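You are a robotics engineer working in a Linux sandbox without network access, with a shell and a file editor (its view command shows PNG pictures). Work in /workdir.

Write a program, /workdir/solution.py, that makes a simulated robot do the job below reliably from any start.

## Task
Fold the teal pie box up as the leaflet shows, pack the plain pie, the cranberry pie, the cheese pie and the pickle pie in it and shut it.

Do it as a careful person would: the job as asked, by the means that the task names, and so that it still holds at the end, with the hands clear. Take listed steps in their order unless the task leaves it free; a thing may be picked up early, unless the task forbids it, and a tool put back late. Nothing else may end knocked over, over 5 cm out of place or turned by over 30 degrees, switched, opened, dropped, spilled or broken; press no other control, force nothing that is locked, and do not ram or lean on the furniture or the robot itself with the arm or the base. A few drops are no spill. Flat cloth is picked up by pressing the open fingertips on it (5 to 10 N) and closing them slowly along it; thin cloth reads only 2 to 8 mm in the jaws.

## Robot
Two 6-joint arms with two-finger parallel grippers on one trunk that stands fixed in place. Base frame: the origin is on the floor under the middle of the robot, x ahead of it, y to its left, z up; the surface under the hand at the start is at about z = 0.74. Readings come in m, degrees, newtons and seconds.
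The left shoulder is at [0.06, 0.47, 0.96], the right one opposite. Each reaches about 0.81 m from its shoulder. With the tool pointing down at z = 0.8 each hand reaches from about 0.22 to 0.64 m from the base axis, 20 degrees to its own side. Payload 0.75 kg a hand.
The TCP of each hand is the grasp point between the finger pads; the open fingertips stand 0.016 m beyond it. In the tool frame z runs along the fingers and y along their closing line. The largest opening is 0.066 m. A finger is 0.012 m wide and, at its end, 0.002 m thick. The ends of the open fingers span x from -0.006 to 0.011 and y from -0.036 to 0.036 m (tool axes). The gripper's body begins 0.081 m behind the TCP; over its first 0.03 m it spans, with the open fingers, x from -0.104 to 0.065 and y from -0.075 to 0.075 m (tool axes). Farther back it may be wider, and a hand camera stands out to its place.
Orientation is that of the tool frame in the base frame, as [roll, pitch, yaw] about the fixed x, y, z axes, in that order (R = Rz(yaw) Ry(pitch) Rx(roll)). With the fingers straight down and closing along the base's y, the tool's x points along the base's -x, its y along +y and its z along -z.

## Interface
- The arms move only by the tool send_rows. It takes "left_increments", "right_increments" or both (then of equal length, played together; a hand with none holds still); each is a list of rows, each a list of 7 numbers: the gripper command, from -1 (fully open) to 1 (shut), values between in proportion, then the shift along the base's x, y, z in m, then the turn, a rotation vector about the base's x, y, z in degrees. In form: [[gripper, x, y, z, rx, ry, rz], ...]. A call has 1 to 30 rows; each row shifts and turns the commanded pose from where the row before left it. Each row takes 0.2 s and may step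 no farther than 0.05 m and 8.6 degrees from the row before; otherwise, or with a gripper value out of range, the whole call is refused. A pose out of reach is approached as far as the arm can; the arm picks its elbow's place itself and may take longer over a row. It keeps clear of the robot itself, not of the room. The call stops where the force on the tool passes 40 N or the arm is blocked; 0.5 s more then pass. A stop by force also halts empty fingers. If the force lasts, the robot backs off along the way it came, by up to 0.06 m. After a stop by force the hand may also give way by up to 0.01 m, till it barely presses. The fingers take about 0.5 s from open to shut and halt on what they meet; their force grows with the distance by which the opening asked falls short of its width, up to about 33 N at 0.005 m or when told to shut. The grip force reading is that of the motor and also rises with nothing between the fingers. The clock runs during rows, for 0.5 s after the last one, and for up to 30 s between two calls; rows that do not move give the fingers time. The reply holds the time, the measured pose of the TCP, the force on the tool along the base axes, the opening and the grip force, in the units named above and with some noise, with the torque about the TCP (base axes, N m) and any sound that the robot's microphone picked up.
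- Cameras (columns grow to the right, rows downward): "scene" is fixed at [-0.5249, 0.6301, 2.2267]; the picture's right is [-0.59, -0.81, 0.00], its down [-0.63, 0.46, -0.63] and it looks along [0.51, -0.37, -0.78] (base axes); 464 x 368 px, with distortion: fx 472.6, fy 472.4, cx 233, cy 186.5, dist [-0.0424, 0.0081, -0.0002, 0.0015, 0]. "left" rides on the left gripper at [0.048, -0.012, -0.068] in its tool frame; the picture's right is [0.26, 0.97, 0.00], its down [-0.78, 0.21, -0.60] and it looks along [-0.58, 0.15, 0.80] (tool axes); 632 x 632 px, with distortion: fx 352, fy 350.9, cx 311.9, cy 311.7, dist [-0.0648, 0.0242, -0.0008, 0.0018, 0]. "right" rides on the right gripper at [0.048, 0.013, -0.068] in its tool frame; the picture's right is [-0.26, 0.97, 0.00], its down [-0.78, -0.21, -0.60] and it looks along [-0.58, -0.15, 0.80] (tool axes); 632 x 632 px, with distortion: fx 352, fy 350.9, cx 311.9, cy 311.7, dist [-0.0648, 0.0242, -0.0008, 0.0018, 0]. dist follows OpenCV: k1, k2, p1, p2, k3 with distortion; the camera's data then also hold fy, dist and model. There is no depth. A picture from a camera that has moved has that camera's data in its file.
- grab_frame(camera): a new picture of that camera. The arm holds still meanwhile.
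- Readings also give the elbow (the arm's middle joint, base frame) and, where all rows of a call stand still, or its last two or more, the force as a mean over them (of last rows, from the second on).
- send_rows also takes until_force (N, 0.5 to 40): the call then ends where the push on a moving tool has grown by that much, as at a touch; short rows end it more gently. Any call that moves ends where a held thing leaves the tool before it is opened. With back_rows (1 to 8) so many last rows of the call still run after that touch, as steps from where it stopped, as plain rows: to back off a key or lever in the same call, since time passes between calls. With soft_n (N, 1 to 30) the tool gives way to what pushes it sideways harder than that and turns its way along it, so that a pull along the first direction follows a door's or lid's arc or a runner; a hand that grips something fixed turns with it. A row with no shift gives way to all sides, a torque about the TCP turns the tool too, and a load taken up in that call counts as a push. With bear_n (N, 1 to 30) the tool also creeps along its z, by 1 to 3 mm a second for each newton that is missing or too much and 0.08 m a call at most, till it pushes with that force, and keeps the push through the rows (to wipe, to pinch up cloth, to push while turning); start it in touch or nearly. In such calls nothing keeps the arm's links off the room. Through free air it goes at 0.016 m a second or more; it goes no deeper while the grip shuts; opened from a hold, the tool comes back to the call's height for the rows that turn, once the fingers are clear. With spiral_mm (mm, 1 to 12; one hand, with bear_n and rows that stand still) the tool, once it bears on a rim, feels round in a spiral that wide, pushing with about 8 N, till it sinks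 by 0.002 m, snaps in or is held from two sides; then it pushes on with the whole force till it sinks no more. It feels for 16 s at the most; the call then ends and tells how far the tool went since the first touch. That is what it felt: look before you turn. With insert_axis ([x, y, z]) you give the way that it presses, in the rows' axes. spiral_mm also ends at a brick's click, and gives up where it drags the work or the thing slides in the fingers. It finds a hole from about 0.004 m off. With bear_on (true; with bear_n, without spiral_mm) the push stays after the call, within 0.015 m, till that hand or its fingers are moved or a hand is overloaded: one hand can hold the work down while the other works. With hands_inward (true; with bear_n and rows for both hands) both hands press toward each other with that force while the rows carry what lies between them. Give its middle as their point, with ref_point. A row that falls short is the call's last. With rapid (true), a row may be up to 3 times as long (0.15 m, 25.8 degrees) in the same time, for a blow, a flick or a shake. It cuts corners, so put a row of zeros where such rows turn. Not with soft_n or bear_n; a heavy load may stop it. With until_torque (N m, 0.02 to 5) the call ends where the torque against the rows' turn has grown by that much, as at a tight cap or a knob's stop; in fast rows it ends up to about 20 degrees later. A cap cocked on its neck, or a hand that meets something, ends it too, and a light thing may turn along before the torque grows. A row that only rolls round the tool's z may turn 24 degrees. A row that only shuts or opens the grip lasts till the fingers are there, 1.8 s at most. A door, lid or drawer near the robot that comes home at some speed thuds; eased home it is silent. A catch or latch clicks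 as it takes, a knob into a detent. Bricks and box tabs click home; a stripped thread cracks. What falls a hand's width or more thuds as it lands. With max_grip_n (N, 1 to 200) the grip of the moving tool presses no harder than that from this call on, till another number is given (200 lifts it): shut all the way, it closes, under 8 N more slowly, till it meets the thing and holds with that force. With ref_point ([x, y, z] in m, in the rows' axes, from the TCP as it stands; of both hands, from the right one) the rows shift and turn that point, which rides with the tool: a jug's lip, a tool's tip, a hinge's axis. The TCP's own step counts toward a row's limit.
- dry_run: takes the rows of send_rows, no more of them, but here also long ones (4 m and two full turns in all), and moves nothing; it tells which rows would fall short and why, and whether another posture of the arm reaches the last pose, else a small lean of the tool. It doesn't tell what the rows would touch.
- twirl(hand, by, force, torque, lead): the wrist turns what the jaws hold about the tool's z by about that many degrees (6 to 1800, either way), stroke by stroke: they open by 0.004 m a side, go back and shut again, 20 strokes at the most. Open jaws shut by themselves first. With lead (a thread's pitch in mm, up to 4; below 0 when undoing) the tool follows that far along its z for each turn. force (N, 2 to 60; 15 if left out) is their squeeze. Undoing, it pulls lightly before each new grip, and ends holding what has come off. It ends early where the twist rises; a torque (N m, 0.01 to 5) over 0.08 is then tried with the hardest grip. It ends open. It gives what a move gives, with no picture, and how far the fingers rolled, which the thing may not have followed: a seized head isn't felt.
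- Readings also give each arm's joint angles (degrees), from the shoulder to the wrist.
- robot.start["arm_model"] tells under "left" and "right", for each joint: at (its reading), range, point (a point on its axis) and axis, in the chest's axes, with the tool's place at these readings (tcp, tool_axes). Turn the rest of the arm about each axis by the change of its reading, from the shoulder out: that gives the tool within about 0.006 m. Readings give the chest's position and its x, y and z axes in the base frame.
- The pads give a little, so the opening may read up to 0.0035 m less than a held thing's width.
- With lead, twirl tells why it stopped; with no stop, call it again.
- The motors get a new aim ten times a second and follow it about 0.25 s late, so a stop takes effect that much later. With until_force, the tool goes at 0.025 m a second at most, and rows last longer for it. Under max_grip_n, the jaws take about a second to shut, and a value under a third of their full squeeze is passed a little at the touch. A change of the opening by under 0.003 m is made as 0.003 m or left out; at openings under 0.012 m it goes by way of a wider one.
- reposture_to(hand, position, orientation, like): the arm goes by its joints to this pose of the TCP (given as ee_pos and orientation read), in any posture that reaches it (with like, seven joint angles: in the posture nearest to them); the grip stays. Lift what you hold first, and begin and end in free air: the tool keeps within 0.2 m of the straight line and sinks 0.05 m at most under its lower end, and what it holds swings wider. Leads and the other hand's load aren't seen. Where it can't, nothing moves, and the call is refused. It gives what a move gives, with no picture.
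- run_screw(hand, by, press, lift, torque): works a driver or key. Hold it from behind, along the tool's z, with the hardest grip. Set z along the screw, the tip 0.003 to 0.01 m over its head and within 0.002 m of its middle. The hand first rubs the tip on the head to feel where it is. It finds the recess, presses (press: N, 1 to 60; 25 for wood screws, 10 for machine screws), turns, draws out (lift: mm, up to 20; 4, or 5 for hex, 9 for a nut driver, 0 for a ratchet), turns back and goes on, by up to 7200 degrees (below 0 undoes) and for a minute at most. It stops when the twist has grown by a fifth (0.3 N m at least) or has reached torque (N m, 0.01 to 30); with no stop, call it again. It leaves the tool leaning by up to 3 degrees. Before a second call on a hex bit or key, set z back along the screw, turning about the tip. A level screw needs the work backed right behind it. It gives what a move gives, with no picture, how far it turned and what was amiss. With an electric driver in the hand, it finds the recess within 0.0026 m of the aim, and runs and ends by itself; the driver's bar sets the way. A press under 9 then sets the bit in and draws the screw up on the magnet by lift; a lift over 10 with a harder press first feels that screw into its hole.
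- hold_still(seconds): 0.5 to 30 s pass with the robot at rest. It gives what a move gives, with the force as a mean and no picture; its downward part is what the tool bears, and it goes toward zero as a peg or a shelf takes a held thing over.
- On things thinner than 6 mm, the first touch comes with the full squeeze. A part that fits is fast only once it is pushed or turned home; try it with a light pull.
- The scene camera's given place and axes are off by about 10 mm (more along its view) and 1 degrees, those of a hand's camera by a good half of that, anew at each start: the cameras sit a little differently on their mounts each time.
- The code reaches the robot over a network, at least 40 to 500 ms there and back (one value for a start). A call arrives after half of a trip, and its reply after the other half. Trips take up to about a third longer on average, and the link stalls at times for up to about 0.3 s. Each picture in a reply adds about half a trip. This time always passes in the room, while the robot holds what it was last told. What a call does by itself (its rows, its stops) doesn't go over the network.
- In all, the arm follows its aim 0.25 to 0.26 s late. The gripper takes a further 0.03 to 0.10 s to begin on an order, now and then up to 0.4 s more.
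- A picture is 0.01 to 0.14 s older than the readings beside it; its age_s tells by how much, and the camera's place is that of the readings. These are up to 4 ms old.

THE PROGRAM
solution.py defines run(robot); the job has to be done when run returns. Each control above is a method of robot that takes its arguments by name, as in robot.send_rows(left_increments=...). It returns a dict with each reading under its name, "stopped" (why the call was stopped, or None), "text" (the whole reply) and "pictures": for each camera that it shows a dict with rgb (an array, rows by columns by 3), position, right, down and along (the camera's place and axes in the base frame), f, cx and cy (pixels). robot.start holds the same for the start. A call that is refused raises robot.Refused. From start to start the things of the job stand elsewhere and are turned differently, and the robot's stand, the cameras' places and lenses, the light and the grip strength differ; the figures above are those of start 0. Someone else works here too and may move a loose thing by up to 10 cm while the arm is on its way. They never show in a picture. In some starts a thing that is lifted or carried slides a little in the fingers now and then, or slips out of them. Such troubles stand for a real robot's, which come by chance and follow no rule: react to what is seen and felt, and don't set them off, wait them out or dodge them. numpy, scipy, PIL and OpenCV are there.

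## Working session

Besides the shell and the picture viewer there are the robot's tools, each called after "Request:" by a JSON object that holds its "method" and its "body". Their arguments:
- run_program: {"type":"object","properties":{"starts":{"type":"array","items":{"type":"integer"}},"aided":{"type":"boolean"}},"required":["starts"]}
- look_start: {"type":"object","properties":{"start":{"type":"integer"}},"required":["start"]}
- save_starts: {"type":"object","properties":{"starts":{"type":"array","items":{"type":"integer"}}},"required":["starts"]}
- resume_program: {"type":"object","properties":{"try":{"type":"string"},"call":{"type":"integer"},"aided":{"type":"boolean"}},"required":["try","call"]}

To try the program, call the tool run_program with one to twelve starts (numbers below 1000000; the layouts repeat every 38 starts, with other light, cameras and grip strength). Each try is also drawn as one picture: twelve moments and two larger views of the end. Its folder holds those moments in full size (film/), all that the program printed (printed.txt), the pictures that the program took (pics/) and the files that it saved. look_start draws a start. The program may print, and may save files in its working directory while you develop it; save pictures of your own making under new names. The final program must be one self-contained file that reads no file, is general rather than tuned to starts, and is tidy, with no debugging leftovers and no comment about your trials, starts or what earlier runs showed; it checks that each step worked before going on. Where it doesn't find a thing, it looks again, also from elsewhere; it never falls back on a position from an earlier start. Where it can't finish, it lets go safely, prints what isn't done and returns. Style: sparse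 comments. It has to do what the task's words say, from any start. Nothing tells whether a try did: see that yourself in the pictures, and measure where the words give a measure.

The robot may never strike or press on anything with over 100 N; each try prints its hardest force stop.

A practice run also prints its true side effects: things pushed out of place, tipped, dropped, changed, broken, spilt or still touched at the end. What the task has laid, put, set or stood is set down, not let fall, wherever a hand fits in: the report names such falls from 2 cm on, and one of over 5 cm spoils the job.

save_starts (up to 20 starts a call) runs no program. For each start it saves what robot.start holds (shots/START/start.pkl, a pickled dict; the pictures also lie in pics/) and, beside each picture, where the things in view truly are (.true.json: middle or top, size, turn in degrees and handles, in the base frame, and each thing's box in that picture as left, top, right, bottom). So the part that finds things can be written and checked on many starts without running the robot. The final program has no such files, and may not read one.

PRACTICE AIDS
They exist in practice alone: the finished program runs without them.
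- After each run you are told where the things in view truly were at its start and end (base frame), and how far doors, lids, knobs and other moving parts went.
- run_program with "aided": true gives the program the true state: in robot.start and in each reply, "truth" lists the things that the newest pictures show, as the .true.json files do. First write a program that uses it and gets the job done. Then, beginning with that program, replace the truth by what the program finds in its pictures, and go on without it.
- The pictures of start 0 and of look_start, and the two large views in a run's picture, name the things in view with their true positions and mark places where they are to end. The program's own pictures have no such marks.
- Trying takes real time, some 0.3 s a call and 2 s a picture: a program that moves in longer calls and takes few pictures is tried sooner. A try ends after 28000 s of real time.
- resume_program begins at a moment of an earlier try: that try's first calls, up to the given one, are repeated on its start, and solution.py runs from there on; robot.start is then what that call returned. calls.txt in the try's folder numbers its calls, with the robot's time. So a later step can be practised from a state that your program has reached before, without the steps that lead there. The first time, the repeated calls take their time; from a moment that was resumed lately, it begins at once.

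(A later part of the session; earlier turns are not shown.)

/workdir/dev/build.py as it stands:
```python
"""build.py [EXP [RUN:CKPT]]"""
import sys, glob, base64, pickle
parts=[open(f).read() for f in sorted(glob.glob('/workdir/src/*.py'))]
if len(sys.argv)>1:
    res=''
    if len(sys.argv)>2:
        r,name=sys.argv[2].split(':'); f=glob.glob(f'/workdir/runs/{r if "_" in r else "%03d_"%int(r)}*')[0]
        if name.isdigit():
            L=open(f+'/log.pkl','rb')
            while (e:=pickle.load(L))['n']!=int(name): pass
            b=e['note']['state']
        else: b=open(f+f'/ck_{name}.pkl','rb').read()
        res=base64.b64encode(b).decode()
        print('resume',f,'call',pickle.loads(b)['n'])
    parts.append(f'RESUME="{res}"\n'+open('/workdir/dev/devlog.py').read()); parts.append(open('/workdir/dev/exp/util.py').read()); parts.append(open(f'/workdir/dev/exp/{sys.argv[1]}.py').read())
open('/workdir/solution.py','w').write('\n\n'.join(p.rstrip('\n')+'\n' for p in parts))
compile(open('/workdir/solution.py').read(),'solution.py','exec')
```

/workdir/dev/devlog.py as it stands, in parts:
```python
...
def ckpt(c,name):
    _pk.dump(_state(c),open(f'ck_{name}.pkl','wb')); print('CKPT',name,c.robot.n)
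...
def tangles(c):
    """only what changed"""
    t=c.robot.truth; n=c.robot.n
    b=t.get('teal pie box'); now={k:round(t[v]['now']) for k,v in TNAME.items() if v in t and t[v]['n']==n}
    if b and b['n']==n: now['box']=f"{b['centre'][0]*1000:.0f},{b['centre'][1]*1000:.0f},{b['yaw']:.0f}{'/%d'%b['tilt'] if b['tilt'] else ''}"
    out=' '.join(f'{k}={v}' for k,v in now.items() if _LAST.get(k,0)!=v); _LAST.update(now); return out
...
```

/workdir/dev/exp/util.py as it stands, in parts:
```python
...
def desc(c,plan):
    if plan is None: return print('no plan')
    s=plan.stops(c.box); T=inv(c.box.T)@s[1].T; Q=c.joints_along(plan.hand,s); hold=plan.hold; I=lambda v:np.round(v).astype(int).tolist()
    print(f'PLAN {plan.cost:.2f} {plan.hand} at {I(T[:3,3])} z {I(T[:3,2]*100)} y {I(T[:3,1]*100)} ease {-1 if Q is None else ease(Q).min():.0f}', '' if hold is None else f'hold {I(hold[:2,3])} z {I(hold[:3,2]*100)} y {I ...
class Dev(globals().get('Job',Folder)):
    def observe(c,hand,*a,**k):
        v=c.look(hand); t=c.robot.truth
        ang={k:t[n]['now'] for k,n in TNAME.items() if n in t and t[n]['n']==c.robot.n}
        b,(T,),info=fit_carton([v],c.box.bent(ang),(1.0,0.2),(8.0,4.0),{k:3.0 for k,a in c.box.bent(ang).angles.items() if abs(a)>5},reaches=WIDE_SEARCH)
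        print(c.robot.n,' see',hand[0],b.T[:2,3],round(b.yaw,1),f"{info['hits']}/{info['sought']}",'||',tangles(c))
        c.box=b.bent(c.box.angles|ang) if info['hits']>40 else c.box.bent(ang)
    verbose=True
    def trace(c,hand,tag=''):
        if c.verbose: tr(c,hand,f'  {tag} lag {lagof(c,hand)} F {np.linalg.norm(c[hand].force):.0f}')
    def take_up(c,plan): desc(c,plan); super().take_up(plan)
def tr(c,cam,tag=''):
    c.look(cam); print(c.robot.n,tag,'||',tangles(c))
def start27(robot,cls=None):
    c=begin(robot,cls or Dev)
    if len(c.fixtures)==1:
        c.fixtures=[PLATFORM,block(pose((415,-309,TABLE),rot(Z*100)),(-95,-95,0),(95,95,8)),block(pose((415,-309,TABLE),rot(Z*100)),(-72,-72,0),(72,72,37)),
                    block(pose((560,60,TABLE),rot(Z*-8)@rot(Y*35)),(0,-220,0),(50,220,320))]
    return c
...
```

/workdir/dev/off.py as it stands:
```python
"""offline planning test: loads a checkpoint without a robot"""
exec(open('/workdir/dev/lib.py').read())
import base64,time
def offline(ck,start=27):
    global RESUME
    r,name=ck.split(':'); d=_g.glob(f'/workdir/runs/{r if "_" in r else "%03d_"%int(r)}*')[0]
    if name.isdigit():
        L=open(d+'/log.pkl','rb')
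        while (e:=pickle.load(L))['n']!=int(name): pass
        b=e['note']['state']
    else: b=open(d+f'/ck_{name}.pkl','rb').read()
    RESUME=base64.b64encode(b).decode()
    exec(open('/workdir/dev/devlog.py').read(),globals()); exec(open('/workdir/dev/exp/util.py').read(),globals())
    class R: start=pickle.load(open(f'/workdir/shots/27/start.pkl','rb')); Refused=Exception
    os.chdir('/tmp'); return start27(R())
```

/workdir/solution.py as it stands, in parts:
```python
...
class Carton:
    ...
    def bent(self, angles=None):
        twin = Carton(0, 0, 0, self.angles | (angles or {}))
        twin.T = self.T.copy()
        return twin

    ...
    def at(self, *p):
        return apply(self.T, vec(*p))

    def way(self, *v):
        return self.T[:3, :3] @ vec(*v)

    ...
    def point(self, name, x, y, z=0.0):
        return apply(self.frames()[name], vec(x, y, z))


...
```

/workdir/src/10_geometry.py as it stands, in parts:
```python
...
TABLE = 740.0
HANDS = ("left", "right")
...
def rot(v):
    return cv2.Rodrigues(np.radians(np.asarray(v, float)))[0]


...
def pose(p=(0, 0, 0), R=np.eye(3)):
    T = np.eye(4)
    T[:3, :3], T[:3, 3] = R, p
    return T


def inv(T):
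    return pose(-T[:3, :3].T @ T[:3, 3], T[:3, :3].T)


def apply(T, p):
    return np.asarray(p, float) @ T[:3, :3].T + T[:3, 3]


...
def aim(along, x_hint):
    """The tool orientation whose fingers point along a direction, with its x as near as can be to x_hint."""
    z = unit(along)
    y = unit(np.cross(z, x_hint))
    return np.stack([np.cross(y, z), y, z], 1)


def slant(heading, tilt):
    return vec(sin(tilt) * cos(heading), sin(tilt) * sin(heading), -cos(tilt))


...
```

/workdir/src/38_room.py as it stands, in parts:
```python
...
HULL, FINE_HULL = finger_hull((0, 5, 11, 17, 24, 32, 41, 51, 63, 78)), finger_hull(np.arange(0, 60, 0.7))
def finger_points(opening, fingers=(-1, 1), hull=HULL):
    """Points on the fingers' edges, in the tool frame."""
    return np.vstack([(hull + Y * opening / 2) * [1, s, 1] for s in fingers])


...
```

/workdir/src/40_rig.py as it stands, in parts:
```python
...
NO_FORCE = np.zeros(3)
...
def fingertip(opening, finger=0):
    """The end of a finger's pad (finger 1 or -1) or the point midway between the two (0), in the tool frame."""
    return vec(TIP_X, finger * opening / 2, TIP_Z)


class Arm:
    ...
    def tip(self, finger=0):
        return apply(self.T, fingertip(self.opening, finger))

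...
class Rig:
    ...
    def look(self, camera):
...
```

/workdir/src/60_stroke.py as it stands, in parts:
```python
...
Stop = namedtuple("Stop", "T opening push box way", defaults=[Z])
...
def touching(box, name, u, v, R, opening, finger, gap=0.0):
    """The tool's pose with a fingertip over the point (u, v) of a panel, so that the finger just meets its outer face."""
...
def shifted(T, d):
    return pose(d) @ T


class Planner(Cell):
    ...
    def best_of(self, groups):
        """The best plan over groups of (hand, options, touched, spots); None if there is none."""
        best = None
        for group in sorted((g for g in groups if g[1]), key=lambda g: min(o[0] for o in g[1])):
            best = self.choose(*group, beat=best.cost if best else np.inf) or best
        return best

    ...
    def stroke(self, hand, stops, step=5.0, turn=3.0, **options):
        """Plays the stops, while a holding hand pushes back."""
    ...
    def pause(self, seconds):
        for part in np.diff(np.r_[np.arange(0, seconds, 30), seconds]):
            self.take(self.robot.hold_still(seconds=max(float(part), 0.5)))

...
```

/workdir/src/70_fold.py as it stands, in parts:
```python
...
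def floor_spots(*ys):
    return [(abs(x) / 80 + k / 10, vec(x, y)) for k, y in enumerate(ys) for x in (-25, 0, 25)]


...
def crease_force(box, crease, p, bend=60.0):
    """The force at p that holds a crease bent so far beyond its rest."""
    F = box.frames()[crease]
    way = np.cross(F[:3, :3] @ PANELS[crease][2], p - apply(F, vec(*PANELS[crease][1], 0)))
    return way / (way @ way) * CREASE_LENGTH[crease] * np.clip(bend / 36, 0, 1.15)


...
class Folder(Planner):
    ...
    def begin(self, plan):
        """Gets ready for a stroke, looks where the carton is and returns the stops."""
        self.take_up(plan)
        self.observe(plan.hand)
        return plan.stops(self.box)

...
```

```bash
cd /workdir
cat > src/75_lid.py <<'E'
# ---------------------------------------------------------------- the lid

LID_OPENING = 30.0


def lid_stops(box, u, R, way):
    """Both fingertips get under the lid's end and swing it up, then go along its back through (y, z, push, back, lid)."""
    back, lid = box.angles["back"], box.angles["lid"]
    panel, end = ("flap", 346.2) if box.angles["flap"] < 30 else ("lid", 309.6)

    def under(shape, gap=0.0):
        for depth in np.arange(22, -1, -1):
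            T = touching(shape, panel, u, end - depth, R, LID_OPENING, 0, gap)
            if apply(T, finger_points(LID_OPENING))[:, 2].min() > TABLE + 2:
                break
        return T

    first = under(box, 6)
    stops = [Stop(shifted(first, box.way(0, y, z)), LID_OPENING, NO_FORCE, box) for y, z in ((40, 40), (36, 0), (0, 0))]
    for angle in np.linspace(lid, max(98 - back, lid), 8):
        shape = box.bent({"lid": angle})
        stops.append(Stop(under(shape), LID_OPENING, crease_force(shape, "lid", shape.point("lid", u, 300), angle - lid), shape))
    front = finger_points(LID_OPENING, hull=HULL[:4]) @ R.T @ box.T[:3, :3]
    corner = box.way(0, front[:, 1].min(), front[:, 2].min())
    return stops + [Stop(pose(box.at(u, y, z) - corner, R), LID_OPENING, box.way(*push), box.bent({"back": b, "lid": a}))
                    for y, z, push, b, a in way]


class Packer(Folder):
    def plan_lid(self, way, spots):
        options = [(abs(u) / 40 + (abs(tilt - 45) / 12) ** 2 + (turn / 25) ** 2 + (flip > 0) * 0.3, 0,
                    lambda box, u=u, R=rot(Z * turn) @ aim(slant(-90, tilt), flip * Y): lid_stops(box, u, box.T[:3, :3] @ R, way))
                   for u in (0, -25, 25) for tilt in (38, 45, 52) for turn in range(-30, 31, 15) for flip in (-1, 1)]
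        return self.best_of([(hand, options, ["back", "lid", "flap"], spots, 30) for hand in HANDS])
E
sed -i "s/globals().get('Job',Folder)/globals().get('Job',Packer)/" dev/exp/util.py
cat > dev/exp/e2.py <<'E'
WAY=[(110,130,(0,-1,0),35,62),(112,95,(0,-2,0),40,62),(110,66,(0,-3,0),45,62),(98,63,(0,-4,0),60,58),(86,61,(0,-4,0),75,55),(74,60,(0,-4,-1),90,52)]
def run(robot):
    c=start27(robot); p=c.plan_lid(WAY,floor_spots(-20,-45,0)); S=c.begin(p); h=p.hand
    c.stroke(h,S[1:4])
    for s in S[4:]:
        c.stroke(h,[s],step=7); c.look('right'); print(c.robot.n,apply(inv(c.box.T),c[h].tip()),tangles(c))
    c.pause(20); tr(c,'right','held')
    c.stroke(h,[s._replace(push=NO_FORCE) for s in S[-2:-5:-1]]+[S[-4]._replace(T=shifted(S[-4].T,c.box.way(0,70,15)),push=NO_FORCE)],step=7); tr(c,'right','free')
    ckpt(c,'up')
E
cat > /tmp/t.py <<'E'
exec(open('/workdir/dev/off.py').read())
c=offline('45:nip'); print(c.box.angles)
exec(open('/workdir/dev/exp/e2.py').read())
p=c.plan_lid(WAY,floor_spots(-20,-45,0)); desc(c,p)
for s in p.stops(c.box): print(apply(inv(c.box.T)@s.T,fingertip(0)))
E
python3 /tmp/t.py; python3 dev/build.py e2 45:nip
```

```text
{'front': 89.4, 'ridge': 80.6, 'inner': 98.4, 'back': 0.0, 'lid': 9.5, 'flap': 1.3, 'side+': 88.7, 'fear+': 90, 'bear+': 78.3, 'wing+': 0.0, 'side-': 90.2, 'fear-': 90, 'bear-': 77.8, 'wing-': 0.1}
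no plan
resume /workdir/runs/045_start27 call 461Traceback (most recent call last):
  File "/tmp/t.py", line 5, in <module>
    for s in p.stops(c.box): print(apply(inv(c.box.T)@s.T,fingertip(0)))
             ^^^^^^^
AttributeError: 'NoneType' object has no attribute 'stops'
```

```bash
cd /workdir && wc -l src/*.py dev/*.py dev/exp/*.py && cat src/10_geometry.py src/20_carton.py
```

```text
   149 src/10_geometry.py
   116 src/20_carton.py
   148 src/30_vision.py
   106 src/35_find.py
    96 src/38_room.py
   234 src/40_rig.py
   132 src/50_survey.py
   232 src/60_stroke.py
   304 src/70_fold.py
    34 src/75_lid.py
    10 dev/an1.py
     9 dev/an10.py
     9 dev/an11.py
    13 dev/an2.py
    23 dev/an3.py
    17 dev/an4.py
    21 dev/an5.py
    27 dev/an6.py
    13 dev/an7.py
    15 dev/an8.py
    13 dev/an9.py
    17 dev/build.py
    66 dev/calib_outline.py
    46 dev/devlog.py
    10 dev/fing.py
    40 dev/fing2.py
    31 dev/geom.py
    21 dev/gr.py
     7 dev/leaf.py
    13 dev/leaflet.py
    49 dev/lib.py
     9 dev/mont.py
    15 dev/off.py
    15 dev/overview.py
    20 dev/rect0.py
     9 dev/t_find.py
    30 dev/exp/calib.py
     6 dev/exp/e1.py
     9 dev/exp/e2.py
    19 dev/exp/e3.py
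    13 dev/exp/e4.py
    22 dev/exp/e5.py
    19 dev/exp/fric.py
    27 dev/exp/util.py
  2234 total
"""Folds the teal pie box, packs the four pies and shuts the lid.

Lengths are in mm and angles in degrees unless a name says otherwise. Poses are 4x4 matrices.
The box frame has its origin on the table under the middle of the floor panel and y towards the lid.
"""
import re
from collections import namedtuple

import cv2
import numpy as np
from scipy.ndimage import map_coordinates
from scipy.spatial.transform import Rotation

TABLE = 740.0
HANDS = ("left", "right")
X, Y, Z = np.eye(3)


class Trouble(Exception):
    """A step did not work and could not be mended."""


class Stopped(Trouble):
    """The robot cut a move short."""


def vec(*a):
    return np.array(a, float)


def unit(v):
    v = np.asarray(v, float)
    return v / (np.linalg.norm(v, axis=-1, keepdims=True) + 1e-12)


def sin(a):
    return np.sin(np.radians(a))


def cos(a):
    return np.cos(np.radians(a))


def atan(y, x):
    return np.degrees(np.arctan2(y, x))


def wrap(a):
    return (a + 180.0) % 360.0 - 180.0


def rot(v):
    return cv2.Rodrigues(np.radians(np.asarray(v, float)))[0]


def rotvec(R):
    return Rotation.from_matrix(R[:3, :3]).as_rotvec(degrees=True)


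def pose(p=(0, 0, 0), R=np.eye(3)):
    T = np.eye(4)
    T[:3, :3], T[:3, 3] = R, p
    return T


def inv(T):
    return pose(-T[:3, :3].T @ T[:3, 3], T[:3, :3].T)


def apply(T, p):
    return np.asarray(p, float) @ T[:3, :3].T + T[:3, 3]


def about(point, v):
    R = rot(v)
    return pose(point - R @ point, R)


def nudge(d):
    return pose(d[:3], rot(d[3:]))


def blend(A, B, t):
    return pose(A[:3, 3] * (1 - t) + B[:3, 3] * t, rot(rotvec(B[:3, :3] @ A[:3, :3].T) * t) @ A[:3, :3])


def aim(along, x_hint):
    """The tool orientation whose fingers point along a direction, with its x as near as can be to x_hint."""
    z = unit(along)
    y = unit(np.cross(z, x_hint))
    return np.stack([np.cross(y, z), y, z], 1)


def slant(heading, tilt):
    return vec(sin(tilt) * cos(heading), sin(tilt) * sin(heading), -cos(tilt))


# ---------------------------------------------------------------- arm kinematics

SHOULDER = {"left": vec(60, 470, 960), "right": vec(60, -470, 960)}
JOINT_SIGN = {"left": vec(-1, 1, 1, -1, 1, -1), "right": np.ones(6)}
JOINT_LOW, JOINT_HIGH = vec(-175, -104, 2, -175, -105, -175), vec(175, 70, 178, 175, 126, 175)
JOINT_AXES = (Z, Y, Y, Z, Y, Z)
LINKS = (vec(0, 0, 0), vec(0, 0, 0), vec(59.55, 0, 300), vec(0, 0, 200), vec(0, 0, 100), vec(0, 0, 104.7))
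FLANGE_TO_TCP = 95.0
UPPER_ARM, FOREARM, WRIST_TO_TCP = float(np.hypot(59.55, 300)), 300.0, 199.7


def chain(hand, q):
    """The frames of the six joints and of the TCP."""
    T, frames = pose(SHOULDER[hand]), []
    for link, axis, angle in zip(LINKS, JOINT_AXES, q):
        T = T @ pose(link, rot(axis * angle))
        frames.append(T)
    return frames + [T @ pose(Z * FLANGE_TO_TCP)]


def forward(hand, q):
    return chain(hand, q)[-1]


def jacobian(hand, q):
    """TCP shift (mm) and turn (rad) for each joint's turn (rad)."""
    frames = chain(hand, q)
    axes = np.array([T[:3, :3] @ a for T, a in zip(frames, JOINT_AXES)])
    arms = frames[-1][:3, 3] - np.array([T[:3, 3] for T in frames[:6]])
    return np.vstack([np.cross(axes, arms).T, axes.T])


def inverse(hand, T, near=None):
    """Joint angles for a TCP pose, limits not applied; with near, the wrist posture closest to it."""
    w = T[:3, 3] - WRIST_TO_TCP * T[:3, 2] - SHOULDER[hand]
    d = min(np.linalg.norm(w), UPPER_ARM + FOREARM - 1e-6)
    bend = np.degrees(np.arccos(np.clip((d * d - UPPER_ARM ** 2 - FOREARM ** 2) / (2 * UPPER_ARM * FOREARM), -1, 1)))
    offset = atan(59.55, 300)
    q1 = atan(w[1], w[0])
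    q2 = atan(np.hypot(w[0], w[1]), w[2]) - atan(FOREARM * sin(bend), UPPER_ARM + FOREARM * cos(bend)) - offset
    q3 = bend + offset
    W = (rot(Z * q1) @ rot(Y * (q2 + q3))).T @ T[:3, :3]
    q = vec(q1, q2, q3, atan(W[1, 2], W[0, 2]), atan(np.hypot(W[0, 2], W[1, 2]), W[2, 2]), atan(W[2, 1], -W[2, 0]))
    if near is None:
        return q
    options = [near + wrap(o - near) for o in (q, q * [1, 1, 1, 1, -1, 1] + [0, 0, 0, 180, 0, 180])]
    return min(options, key=lambda o: np.abs(o - near).sum())


def joint_margin(q):
    """Degrees left before a joint limit or the stretched elbow."""
    return min((q - JOINT_LOW).min(), (JOINT_HIGH - q).min(), q[2] - 24.0)
# ---------------------------------------------------------------- the carton

CARD = 2.7


def _mirrored(half):
    return half + [(-x, y) for x, y in reversed(half)]


# name: parent, a point on the crease, the axis that folds it up, outline in the flat blank
PANELS = {
    "floor": (None, (0, 0), Z, _mirrored([(86.5, -91.5), (86.5, 91.5)])),
    "front": ("floor", (0, -91.6), -X, _mirrored([(88.3, -136.7), (88.3, -100), (86.5, -91.5)])),
    "ridge": ("front", (0, -136.7), -X, _mirrored([(84.1, -143.5), (84.4, -136.7)])),
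    "inner": ("ridge", (0, -143.5), -X, _mirrored([(81.6, -185.3), (84.1, -143.5)])),
    "back": ("floor", (0, 91.5), X, _mirrored([(86.5, 91.5), (86.5, 136.4)])),
    "lid": ("back", (0, 136.4), X, _mirrored([(82.1, 136.4), (82.1, 309.6)])),
    "flap": ("lid", (0, 309.6), X, _mirrored([(77, 309.6), (65, 346.2)])),
}
SIGN = {1: "+", -1: "-"}
for _s, _n in SIGN.items():
    for _name, _parent, _pivot, _axis, _outline in (
        ("side", "floor", (86.5, 0), -_s * Y, [(86.5, -88.3), (131.85, -88.3), (131.85, 88.3), (86.5, 88.3)]),
        ("fear", "side" + _n, (110, -88.3), -X, [(90.5, -145.6), (120, -145.6), (130.1, -126), (130.1, -88.3), (90.5, -88.3)]),
        ("bear", "side" + _n, (110, 88.3), X, [(90.2, 88.3), (129.8, 88.3), (129.8, 121.5), (120, 141.8), (90.2, 141.8)]),
        ("wing", "lid", (82.1, 223), -_s * Y,
         [(82.1, 143.5), (89, 145.3), (96, 149.6), (105, 159), (118.7, 183), (118.7, 290), (82.1, 303)]),
        ("tab", "inner", (48, -185.3), Z, [(31.5, -188.3), (64, -188.3), (65.5, -185.3), (30, -185.3)]),
    ):
        PANELS[_name + _n] = (_parent, (_s * _pivot[0], _pivot[1]), _axis, [(_s * x, y) for x, y in _outline][::_s])
NAMES = list(PANELS)
CREASES = [n for n in NAMES if n != "floor" and not n.startswith("tab")]
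OUTLINES = [np.array(PANELS[n][3], float) for n in NAMES]


def _moves(crease, name):
    return name is not None and (name == crease or _moves(crease, PANELS[name][0]))


MOVED_BY = np.array([[_moves(c, n) for c in CREASES] for n in NAMES])


def _edge_samples(step=3.5):
    points, normals, owner = [], [], []
    for i, outline in enumerate(OUTLINES):
        for a, b in zip(outline, np.roll(outline, -1, 0)):
            length = np.linalg.norm(b - a)
            for t in np.linspace(2, length - 2, max(int(length / step), 1)) if length > 6 else ():
                points.append([*(a + (b - a) * t / length), 0])
                normals.append(vec(b[1] - a[1], a[0] - b[0], 0) / length)
                owner.append(i)
    return np.array(points), np.array(normals), np.array(owner)


EDGE_POINTS, EDGE_NORMALS, EDGE_OWNER = _edge_samples()
EDGE_LINES = [np.c_[n := unit((np.roll(o, -1, 0) - o)[:, ::-1] * [1, -1]), -(n * o).sum(1)] for o in OUTLINES]
EDGE_CUT = ~np.any([((EDGE_POINTS + EDGE_NORMALS)[:, :2] @ k[:, :2].T + k[:, 2] < 0).all(1) for k in EDGE_LINES], 0)


class Carton:
    """Where the box lies and how far each crease is folded."""

    def __init__(self, x, y, yaw, angles=None):
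        self.T = pose((x, y, TABLE), rot(Z * yaw))
        self.angles = dict.fromkeys(CREASES, 0.0) | (angles or {})
        self.shape = None

    def bent(self, angles=None):
        twin = Carton(0, 0, 0, self.angles | (angles or {}))
        twin.T = self.T.copy()
        return twin

    def moved(self, T):
        twin = self.bent()
        twin.T = T
        return twin

    @property
    def yaw(self):
        return atan(self.T[1, 0], self.T[0, 0])

    def at(self, *p):
        return apply(self.T, vec(*p))

    def way(self, *v):
        return self.T[:3, :3] @ vec(*v)

    def frames(self):
        """For each panel, the map from the flat blank's mid-plane to the room."""
        if self.shape is None:
            self.shape = {}
            for name, (parent, pivot, axis, _) in PANELS.items():
                self.shape[name] = pose(Z * CARD / 2) if parent is None else \
                    self.shape[parent] @ about(vec(*pivot, 0), axis * self.angles.get(name, 0.0))
        return {name: self.T @ T for name, T in self.shape.items()}

    def lying(self):
        """The panels that lie on the table."""
        return [name for (name, T), outline in zip(self.frames().items(), OUTLINES)
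                if (outline @ T[2, :2] + T[2, 3]).max() < TABLE + 9]

    def point(self, name, x, y, z=0.0):
        return apply(self.frames()[name], vec(x, y, z))


def first_hit(frames, origin, rays, grow=0.0):
    """How far along each ray the nearest panel lies (inf for none), and which one it is."""
    best, which = np.full(len(rays), np.inf), np.full(len(rays), -1)
    for i, (T, lines) in enumerate(zip(frames, EDGE_LINES)):
        o, d = (origin - T[:3, 3]) @ T[:3, :3], rays @ T[:3, :3]
        for face in (CARD / 2, -CARD / 2):
            t = (face - o[2]) / np.where(np.abs(d[:, 2]) < 1e-9, 1e-9, d[:, 2])
            inside = ((o[:2] + d[:, :2] * t[:, None]) @ lines[:, :2].T + lines[:, 2] < grow).all(1)
            hit = inside & (t > 0) & (t < best)
            best[hit], which[hit] = t[hit], i
    return best, which
```

```bash
cd /workdir && cat src/38_room.py src/40_rig.py
```

```text
# ---------------------------------------------------------------- keeping clear

def chains(hand, Q):
    """The frames of the joints and of the TCP for many sets of joint angles at once."""
    Q = np.atleast_2d(Q)
    T, frames = np.tile(pose(SHOULDER[hand]), (len(Q), 1, 1)), []
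    for j, (link, axis) in enumerate(zip(LINKS, JOINT_AXES)):
        a, b = (0, 1) if axis[2] else (2, 0)
        step = np.tile(pose(link), (len(Q), 1, 1))
        step[:, a, a] = step[:, b, b] = cos(Q[:, j])
        step[:, b, a], step[:, a, b] = sin(Q[:, j]), -sin(Q[:, j])
        T = T @ step
        frames.append(T)
    return np.stack(frames + [T @ pose(Z * FLANGE_TO_TCP)], 1)


def inverses(hand, T):
    """Joint angles for many TCP poses at once."""
    w = T[..., :3, 3] - WRIST_TO_TCP * T[..., :3, 2] - SHOULDER[hand]
    bend = np.degrees(np.arccos(np.clip(((w * w).sum(-1) - UPPER_ARM ** 2 - FOREARM ** 2) / (2 * UPPER_ARM * FOREARM), -1, 1)))
    q1, q3 = atan(w[..., 1], w[..., 0]), bend + atan(59.55, 300)
    q2 = atan(np.hypot(w[..., 0], w[..., 1]), w[..., 2]) - atan(FOREARM * sin(bend), UPPER_ARM + FOREARM * cos(bend)) - atan(59.55, 300)
    forearm = Rotation.from_euler("ZY", np.stack([q1, q2 + q3], -1).reshape(-1, 2), degrees=True).as_matrix()
    W = forearm.reshape(*q1.shape, 3, 3).swapaxes(-1, -2) @ T[..., :3, :3]
    return np.stack([q1, q2, q3, atan(W[..., 1, 2], W[..., 0, 2]), atan(np.hypot(W[..., 0, 2], W[..., 1, 2]), W[..., 2, 2]),
                     atan(W[..., 2, 1], -W[..., 2, 0])], -1)


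def poses(p, R):
    T = np.zeros((*np.broadcast_shapes(p.shape[:-1], R.shape[:-2]), 4, 4))
    T[..., :3, :3], T[..., :3, 3], T[..., 3, 3] = R, p, 1
    return T


def ease(Q):
    """Degrees left before a joint limit, the stretched elbow or the straight wrist."""
    return np.minimum(Q - vec(-175, -104, 24, -110, 15, -170), vec(175, 70, 178, 110, 126, 170) - Q).min(-1)


def finger_hull(depths):
    return np.array([(x, y, TIP_Z - d) for d in depths for x in (-1.7 - 0.362 * d, 7.9 + 0.206 * d)
                     for y in (0, TIP_THICK + 0.425 * min(d, 63))])


HULL, FINE_HULL = finger_hull((0, 5, 11, 17, 24, 32, 41, 51, 63, 78)), finger_hull(np.arange(0, 60, 0.7))


def finger_points(opening, fingers=(-1, 1), hull=HULL):
    """Points on the fingers' edges, in the tool frame."""
    return np.vstack([(hull + Y * opening / 2) * [1, s, 1] for s in fingers])


# frame, centre and radius of the balls that stand for the arm
BALLS = [(1, (0, 0, z), 42) for z in (0, 75, 150, 225, 300)] + [(2, (0, 0, z), 38) for z in (0, 55, 110, 165, 220, 260, 300)] + [
    (6, (0, 0, -165), 36), (6, (0, 0, -128), 38), (6, (-80, 0, -108), 26), (6, (-48, 0, -122), 24), (6, (44, 0, -98), 23),
    (6, (48, 0, -74), 12)] + [(6, (0, y, -101), 21) for y in (-57, -29, 0, 29, 57)] + [
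    (6, (x, y, -86), 5) for x in (-14, 14) for y in (-73, 73)] + [
    (6, (x, y, -88), 5) for x in (-99, -65, 62) for y in (-18, 18)]
BALL_FRAME, BALL_CENTRE, BALL_RADIUS = (np.array(c) for c in zip(*BALLS))
ON_HAND, BULKY = BALL_FRAME == 6, np.flatnonzero(BALL_RADIUS > 20)[9:]
COARSE = np.r_[3:len(BALLS), len(BALLS) + np.flatnonzero(np.tile(np.isin(TIP_Z - HULL[:, 2], (0, 24, 51, 78)), 2))]


def body(hand, Q, opening):
    """Centres and radii of the balls and finger points for each set of true joint angles."""
    tips = finger_points(opening)
    F = chains(hand, Q)[:, np.r_[BALL_FRAME, [6] * len(tips)]]
    return np.einsum("nkij,kj->nki", F[..., :3, :3], np.vstack([BALL_CENTRE, tips])) + F[..., :3, 3], \
        np.r_[BALL_RADIUS, np.zeros(len(tips))]


def block(T, low, high):
    """An obstacle: a box between two corners in the frame T."""
    low, high = vec(*low), vec(*high)
    return inv(T @ pose((low + high) / 2)), (high - low) / 2


def panel_blocks(carton, skip=()):
    return [block(T, (*outline.min(0), -CARD / 2), (*outline.max(0), CARD / 2))
            for (name, T), outline in zip(carton.frames().items(), OUTLINES) if name not in skip and name[:3] != "tab"]


def gap_to_blocks(P, radius, blocks):
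    gap = np.full(P.shape[:-1], np.inf)
    for T, half in blocks:
        d = np.abs(apply(T, P)) - half
        gap = np.minimum(gap, np.linalg.norm(np.maximum(d, 0), axis=-1) + np.minimum(d.max(-1), 0))
    return gap - radius


def gap_between(P, radius, others, other_radius):
    d2 = (P * P).sum(-1)[..., None] + (others * others).sum(-1) - 2 * P @ others.T
    return (np.sqrt(np.maximum(d2, 0)) - other_radius).min(-1) - radius


PLATFORM = block(np.eye(4), (-400, -700, 0), (177, 700, 840))
# ---------------------------------------------------------------- the arms

FRICTION, LOAD_FRICTION = vec(0.15, 0.21, 0.26, 0.2, 0.17, 0.18), vec(0, 0.08, 0.065, 0, 0, 0)
SAG = vec(0, 0.146, 0.143, 0.6, 0.4, 0)
STIFFNESS = vec(1.05, 6.0, 4.5, 0.8, 1.4, 0.4)  # N m a degree
NO_FORCE = np.zeros(3)
ROUND = np.array([(cos(a), sin(a), 0) for a in range(0, 360, 30)])
MASSES = ((1, vec(20, 0, 200), 0.8), (2, vec(0, 0, 120), 0.4), (3, vec(0, 0, 60), 0.4), (4, vec(0, 0, 50), 0.2),
          (5, vec(-10, 0, -10), 0.6))
ARM_SD = np.r_[1.0, 1.0, 1.0, 2.5, 2.5, 2.5, 0.12, 0.2, 0.4, 0.4]


def gravity_torque(hand, q):
    """What the arm's weight puts on joints 2 to 5, in N m."""
    frames = chain(hand, q)
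    torque = np.zeros(6)
    for link, centre, mass in MASSES:
        p = apply(frames[link], centre)
        for j in range(1, link + 1):
            r, axis = p - frames[j][:3, 3], frames[j][:3, :3] @ JOINT_AXES[j]
            torque[j] += mass * 9.81e-3 * (r[0] * axis[1] - r[1] * axis[0])
    return torque[1:5]


def lead(hand, q, lean):
    """How far the command has to be ahead of the joints, given the way (-1 to 1) each one last moved."""
    load = np.r_[0, gravity_torque(hand, q), 0]
    return lean * (FRICTION + LOAD_FRICTION * np.abs(load)) - SAG * load


def joint_error(errors, torque):
    return errors[:6] + np.r_[0, errors[6:] * torque, 0]


def strain_of(hand, q, point, push):
    """How far the joints yield when a point of the tool gives a push."""
    lever = forward(hand, q)[:3, :3] @ point
    return jacobian(hand, q).T @ np.r_[push, np.cross(lever, push)] / 1000 / STIFFNESS


def fingertip(opening, finger=0):
    """The end of a finger's pad (finger 1 or -1) or the point midway between the two (0), in the tool frame."""
    return vec(TIP_X, finger * opening / 2, TIP_Z)


class Arm:
    """One arm: its readings, its command and what is known of its errors. Poses are true ones unless called read."""

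    def __init__(self, hand, reply):
        self.hand = hand
        self.errors, self.mount, self.finger = np.zeros(10), NOMINAL_MOUNT[hand], 0
        self.update(reply)
        self.aimed, self.lean, self.strain, self.grip, self.push = self.joints, np.zeros(6), np.zeros(6), MAX_OPEN, NO_FORCE
        self.command = self.joints + 0.75 * lead(hand, self.joints, 0)

    def update(self, reply):
        h = self.hand
        self.read = pose(np.asarray(reply[h + "_ee_pos"]) * 1000,
                         Rotation.from_euler("xyz", reply[h + "_orientation"], degrees=True).as_matrix())
        self.joints = inverse(h, self.read, np.delete(reply[h + "_joint angles"], 2) * JOINT_SIGN[h])
        self.opening = reply[h + "_grip_width"] * 1000
        self.force = np.asarray(reply[h + "_force"], float)

    def error_at(self, q):
        return joint_error(self.errors, gravity_torque(self.hand, q))

    def pose_at(self, q):
        return forward(self.hand, q + self.error_at(q))

    def joints_for(self, T, near=None):
        q = inverse(self.hand, T, near)
        return q - self.error_at(q)

    @property
    def T(self):
        return self.pose_at(self.joints)

    @property
    def goal(self):
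        return self.pose_at(self.aimed)

    def tip(self, finger=0):
        return apply(self.T, fingertip(self.opening, finger))

    @property
    def lag(self):
        """How far the working fingertip is short of where it was sent."""
        return apply(self.goal - self.T, fingertip(self.grip, self.finger))

    def cover(self, view, own):
        """Marks what this arm hides in a picture."""
        for finger in (-1, 1):
            view.hide(apply(self.T, finger_points(self.opening, (finger,))), 5 if own else 9)
        if not own:
            centres, radii = body(self.hand, self.joints + self.error_at(self.joints), self.opening)
            for centre, radius in zip(centres[0, :len(BALLS)], radii):
                view.hide(centre + (radius + 4) * ROUND @ view.T[:3, :3].T, 3)

    def give(self, way):
        """How many mm the fingertip yields in a direction for each newton along it."""
        strain = strain_of(self.hand, self.joints, fingertip(self.grip, self.finger), way)
        return 1000 * np.radians(strain @ (strain * STIFFNESS))

    def row(self, q, grip, push):
        """The next row towards joint angles q, leading each joint by its friction, its sag and the push it is to give."""
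        strain = strain_of(self.hand, q, fingertip(grip, self.finger), push)
        self.lean = np.clip(self.lean + (q - self.aimed + 0.25 * (strain - self.strain)) / 0.06, -1, 1)
        A = forward(self.hand, self.command)
        self.aimed, self.grip, self.push, self.strain = q, grip, push, strain
        self.command = q + lead(self.hand, q, self.lean) + strain
        B = forward(self.hand, self.command)
        return [float(v) for v in (np.clip(1 - 2 * grip / MAX_OPEN, -1, 1), *(B[:3, 3] - A[:3, 3]) / 1000,
                                   *rotvec(B[:3, :3] @ A[:3, :3].T))]

    def recount(self):
        """In free air: takes what is believed of the command from where the joints came to rest."""
        self.aimed, self.strain = self.joints, np.zeros(6)
        self.command = self.joints + lead(self.hand, self.joints, self.lean)


class Rig:
    """Both arms and the cameras."""

    def __init__(self, robot):
        self.robot = robot
        self.arms = {h: Arm(h, robot.start) for h in HANDS}
        self.heard = ""

    def __getitem__(self, hand):
        return self.arms[hand]

    def take(self, reply):
        for arm in self.arms.values():
            arm.update(reply)
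        self.heard += " ".join(line for line in reply["text"].splitlines() if "sound" in line or "heard" in line)
        if reply["stopped"]:
            for arm in self.arms.values():
                arm.lean, arm.push = np.zeros(6), NO_FORCE
                arm.recount()
        return reply["stopped"]

    def play(self, tracks, carrying=False, **options):
        """Plays lists of (joint angles, opening, push), one item a row, on one or both arms."""
        for hand, arm in self.arms.items():
            if hand not in tracks and arm.lean.any() and not arm.push.any():
                arm.lean = np.zeros(6)
                tracks = tracks | {hand: [(arm.aimed, arm.grip, NO_FORCE)]}
        count = max(map(len, tracks.values()))
        tracks = {h: t + t[-1:] * (count - len(t)) for h, t in tracks.items()}
        done = 0
        while done < count:
            rows = {h + "_increments": [self[h].row(*item) for item in t[done:done + 30]] for h, t in tracks.items()}
            stopped = self.take(self.robot.send_rows(**rows, **options))
            if stopped and (carrying or "left the tool" not in stopped):
                raise Stopped(stopped)
            row = re.search(r"row (\d+)", stopped or "")
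            done += max(int(row[1]) - 1, 1) if row else 30

    def track(self, hand, stops, grip=None, step=6.0, turn=3.0, start=None):
        """Rows along straight lines through the stops, each a pose or a pose and a push (N)."""
        arm = self[hand]
        grip = arm.grip if grip is None else grip
        q, _, F = start or (arm.aimed, grip, arm.push)
        A, track = arm.pose_at(q) @ pose(Z * TIP_Z), []
        for stop in stops:
            B, G = stop if isinstance(stop, tuple) else (stop, NO_FORCE)
            B = B @ pose(Z * TIP_Z)
            count = int(np.ceil(max(np.linalg.norm((B - A)[:3, 3]) / step, np.linalg.norm(rotvec(B @ inv(A))) / turn,
                                    np.linalg.norm(G - F) / 5, 1e-3)))
            for t in np.arange(1, count + 1) / count:
                q = arm.joints_for(blend(A, B, t) @ pose(-Z * TIP_Z), q)
                track.append((q, grip, F + (G - F) * t))
            A, F = B, G
        return track

    def swing(self, hand, stations, grip=None, step=4.0):
        """Rows along straight lines in joint space."""
        arm = self[hand]
        grip = arm.grip if grip is None else grip
        a, track = arm.aimed, []
        for b in stations:
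            far = np.linalg.norm(forward(hand, b)[:3, 3] - forward(hand, a)[:3, 3])
            turn = np.linalg.norm(rotvec(forward(hand, b) @ inv(forward(hand, a))))
            count = int(np.ceil(max(np.abs((b - a) * [1.3, 1.3, 1, 0.7, 0.8, 0.7]).max(), far / 7, turn * 0.7, 1e-3) / step))
            track += [(a + (b - a) * k / count, grip, NO_FORCE) for k in range(1, count + 1)]
            a = b
        before = track[-2][0] if len(track) > 1 else arm.aimed
        return track[:-1] + [(before + (a - before) * t, grip, NO_FORCE) for t in (0.6, 0.9, 1)]

    def move(self, hand, poses, grip=None, step=6.0, turn=3.0, **options):
        self.play({hand: self.track(hand, poses, grip, step, turn)}, **options)

    def grip(self, hand, opening, rows=2, **options):
        self.play({hand: [(self[hand].aimed, opening, self[hand].push)] * rows}, **options)

    def look(self, camera):
        view = View(self.robot.grab_frame(camera=camera)["pictures"][camera])
        if camera in HANDS:
            view.T = self[camera].T @ self[camera].mount
        for arm in self.arms.values():
            arm.cover(view, arm.hand == camera)
        return view


def solve_arms(sightings, mounts, carton):
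    """Joint errors, camera mounts and the blank's place that best explain the sightings (hand, joints, pose, covariance)."""
    floor = np.diag(vec(0.4, 0.4, 0.4, 0.07, 0.07, 0.07) ** 2)
    torques = [gravity_torque(h, q) for h, q, _, _ in sightings]
    roots = [np.linalg.cholesky(np.linalg.inv(cov + floor)).T for _, _, _, cov in sightings]

    def parts(x):
        arms = {h: (x[16 * i:16 * i + 10], x[16 * i + 10:16 * i + 16]) for i, h in enumerate(HANDS)}
        return arms, pose(carton.T[:3, 3] + [x[32], x[33], 0], rot(Z * x[34]) @ carton.T[:3, :3])

    def misses(x):
        arms, B = parts(x)
        out = []
        for (h, q, relative, _), torque, root in zip(sightings, torques, roots):
            seen, told = B @ relative, forward(h, q + joint_error(arms[h][0], torque)) @ mounted(h, arms[h][1])
            out.append(root @ np.r_[seen[:3, 3] - told[:3, 3], rotvec(seen[:3, :3] @ told[:3, :3].T)])
        priors = [np.r_[arms[h][0] / ARM_SD, np.linalg.cholesky(mounts[h][1]).T @ (arms[h][1] - mounts[h][0])] for h in HANDS]
        return np.concatenate(out + priors + [x[32:] / 100])

    x = np.r_[np.zeros(10), mounts["left"][0], np.zeros(10), mounts["right"][0], 0, 0, 0]
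    n = 6 * len(sightings)
    for attempt in range(6):
        r = misses(x)
        J = np.stack([(misses(x + 1e-3 * e) - r) / 1e-3 for e in np.eye(len(x))], 1)
        w = np.ones(len(r))
        if attempt > 1:
            w[:n] = np.repeat(1 / (1 + (r[:n].reshape(-1, 6) ** 2).sum(1) / 30), 6)
        x -= np.linalg.solve(J.T @ (J * w[:, None]), J.T @ (w * r))
    arms, B = parts(x)
    return arms, Carton(B[0, 3], B[1, 3], atan(B[1, 0], B[0, 0])), np.linalg.norm(misses(x)[:n].reshape(-1, 6), axis=1)
```

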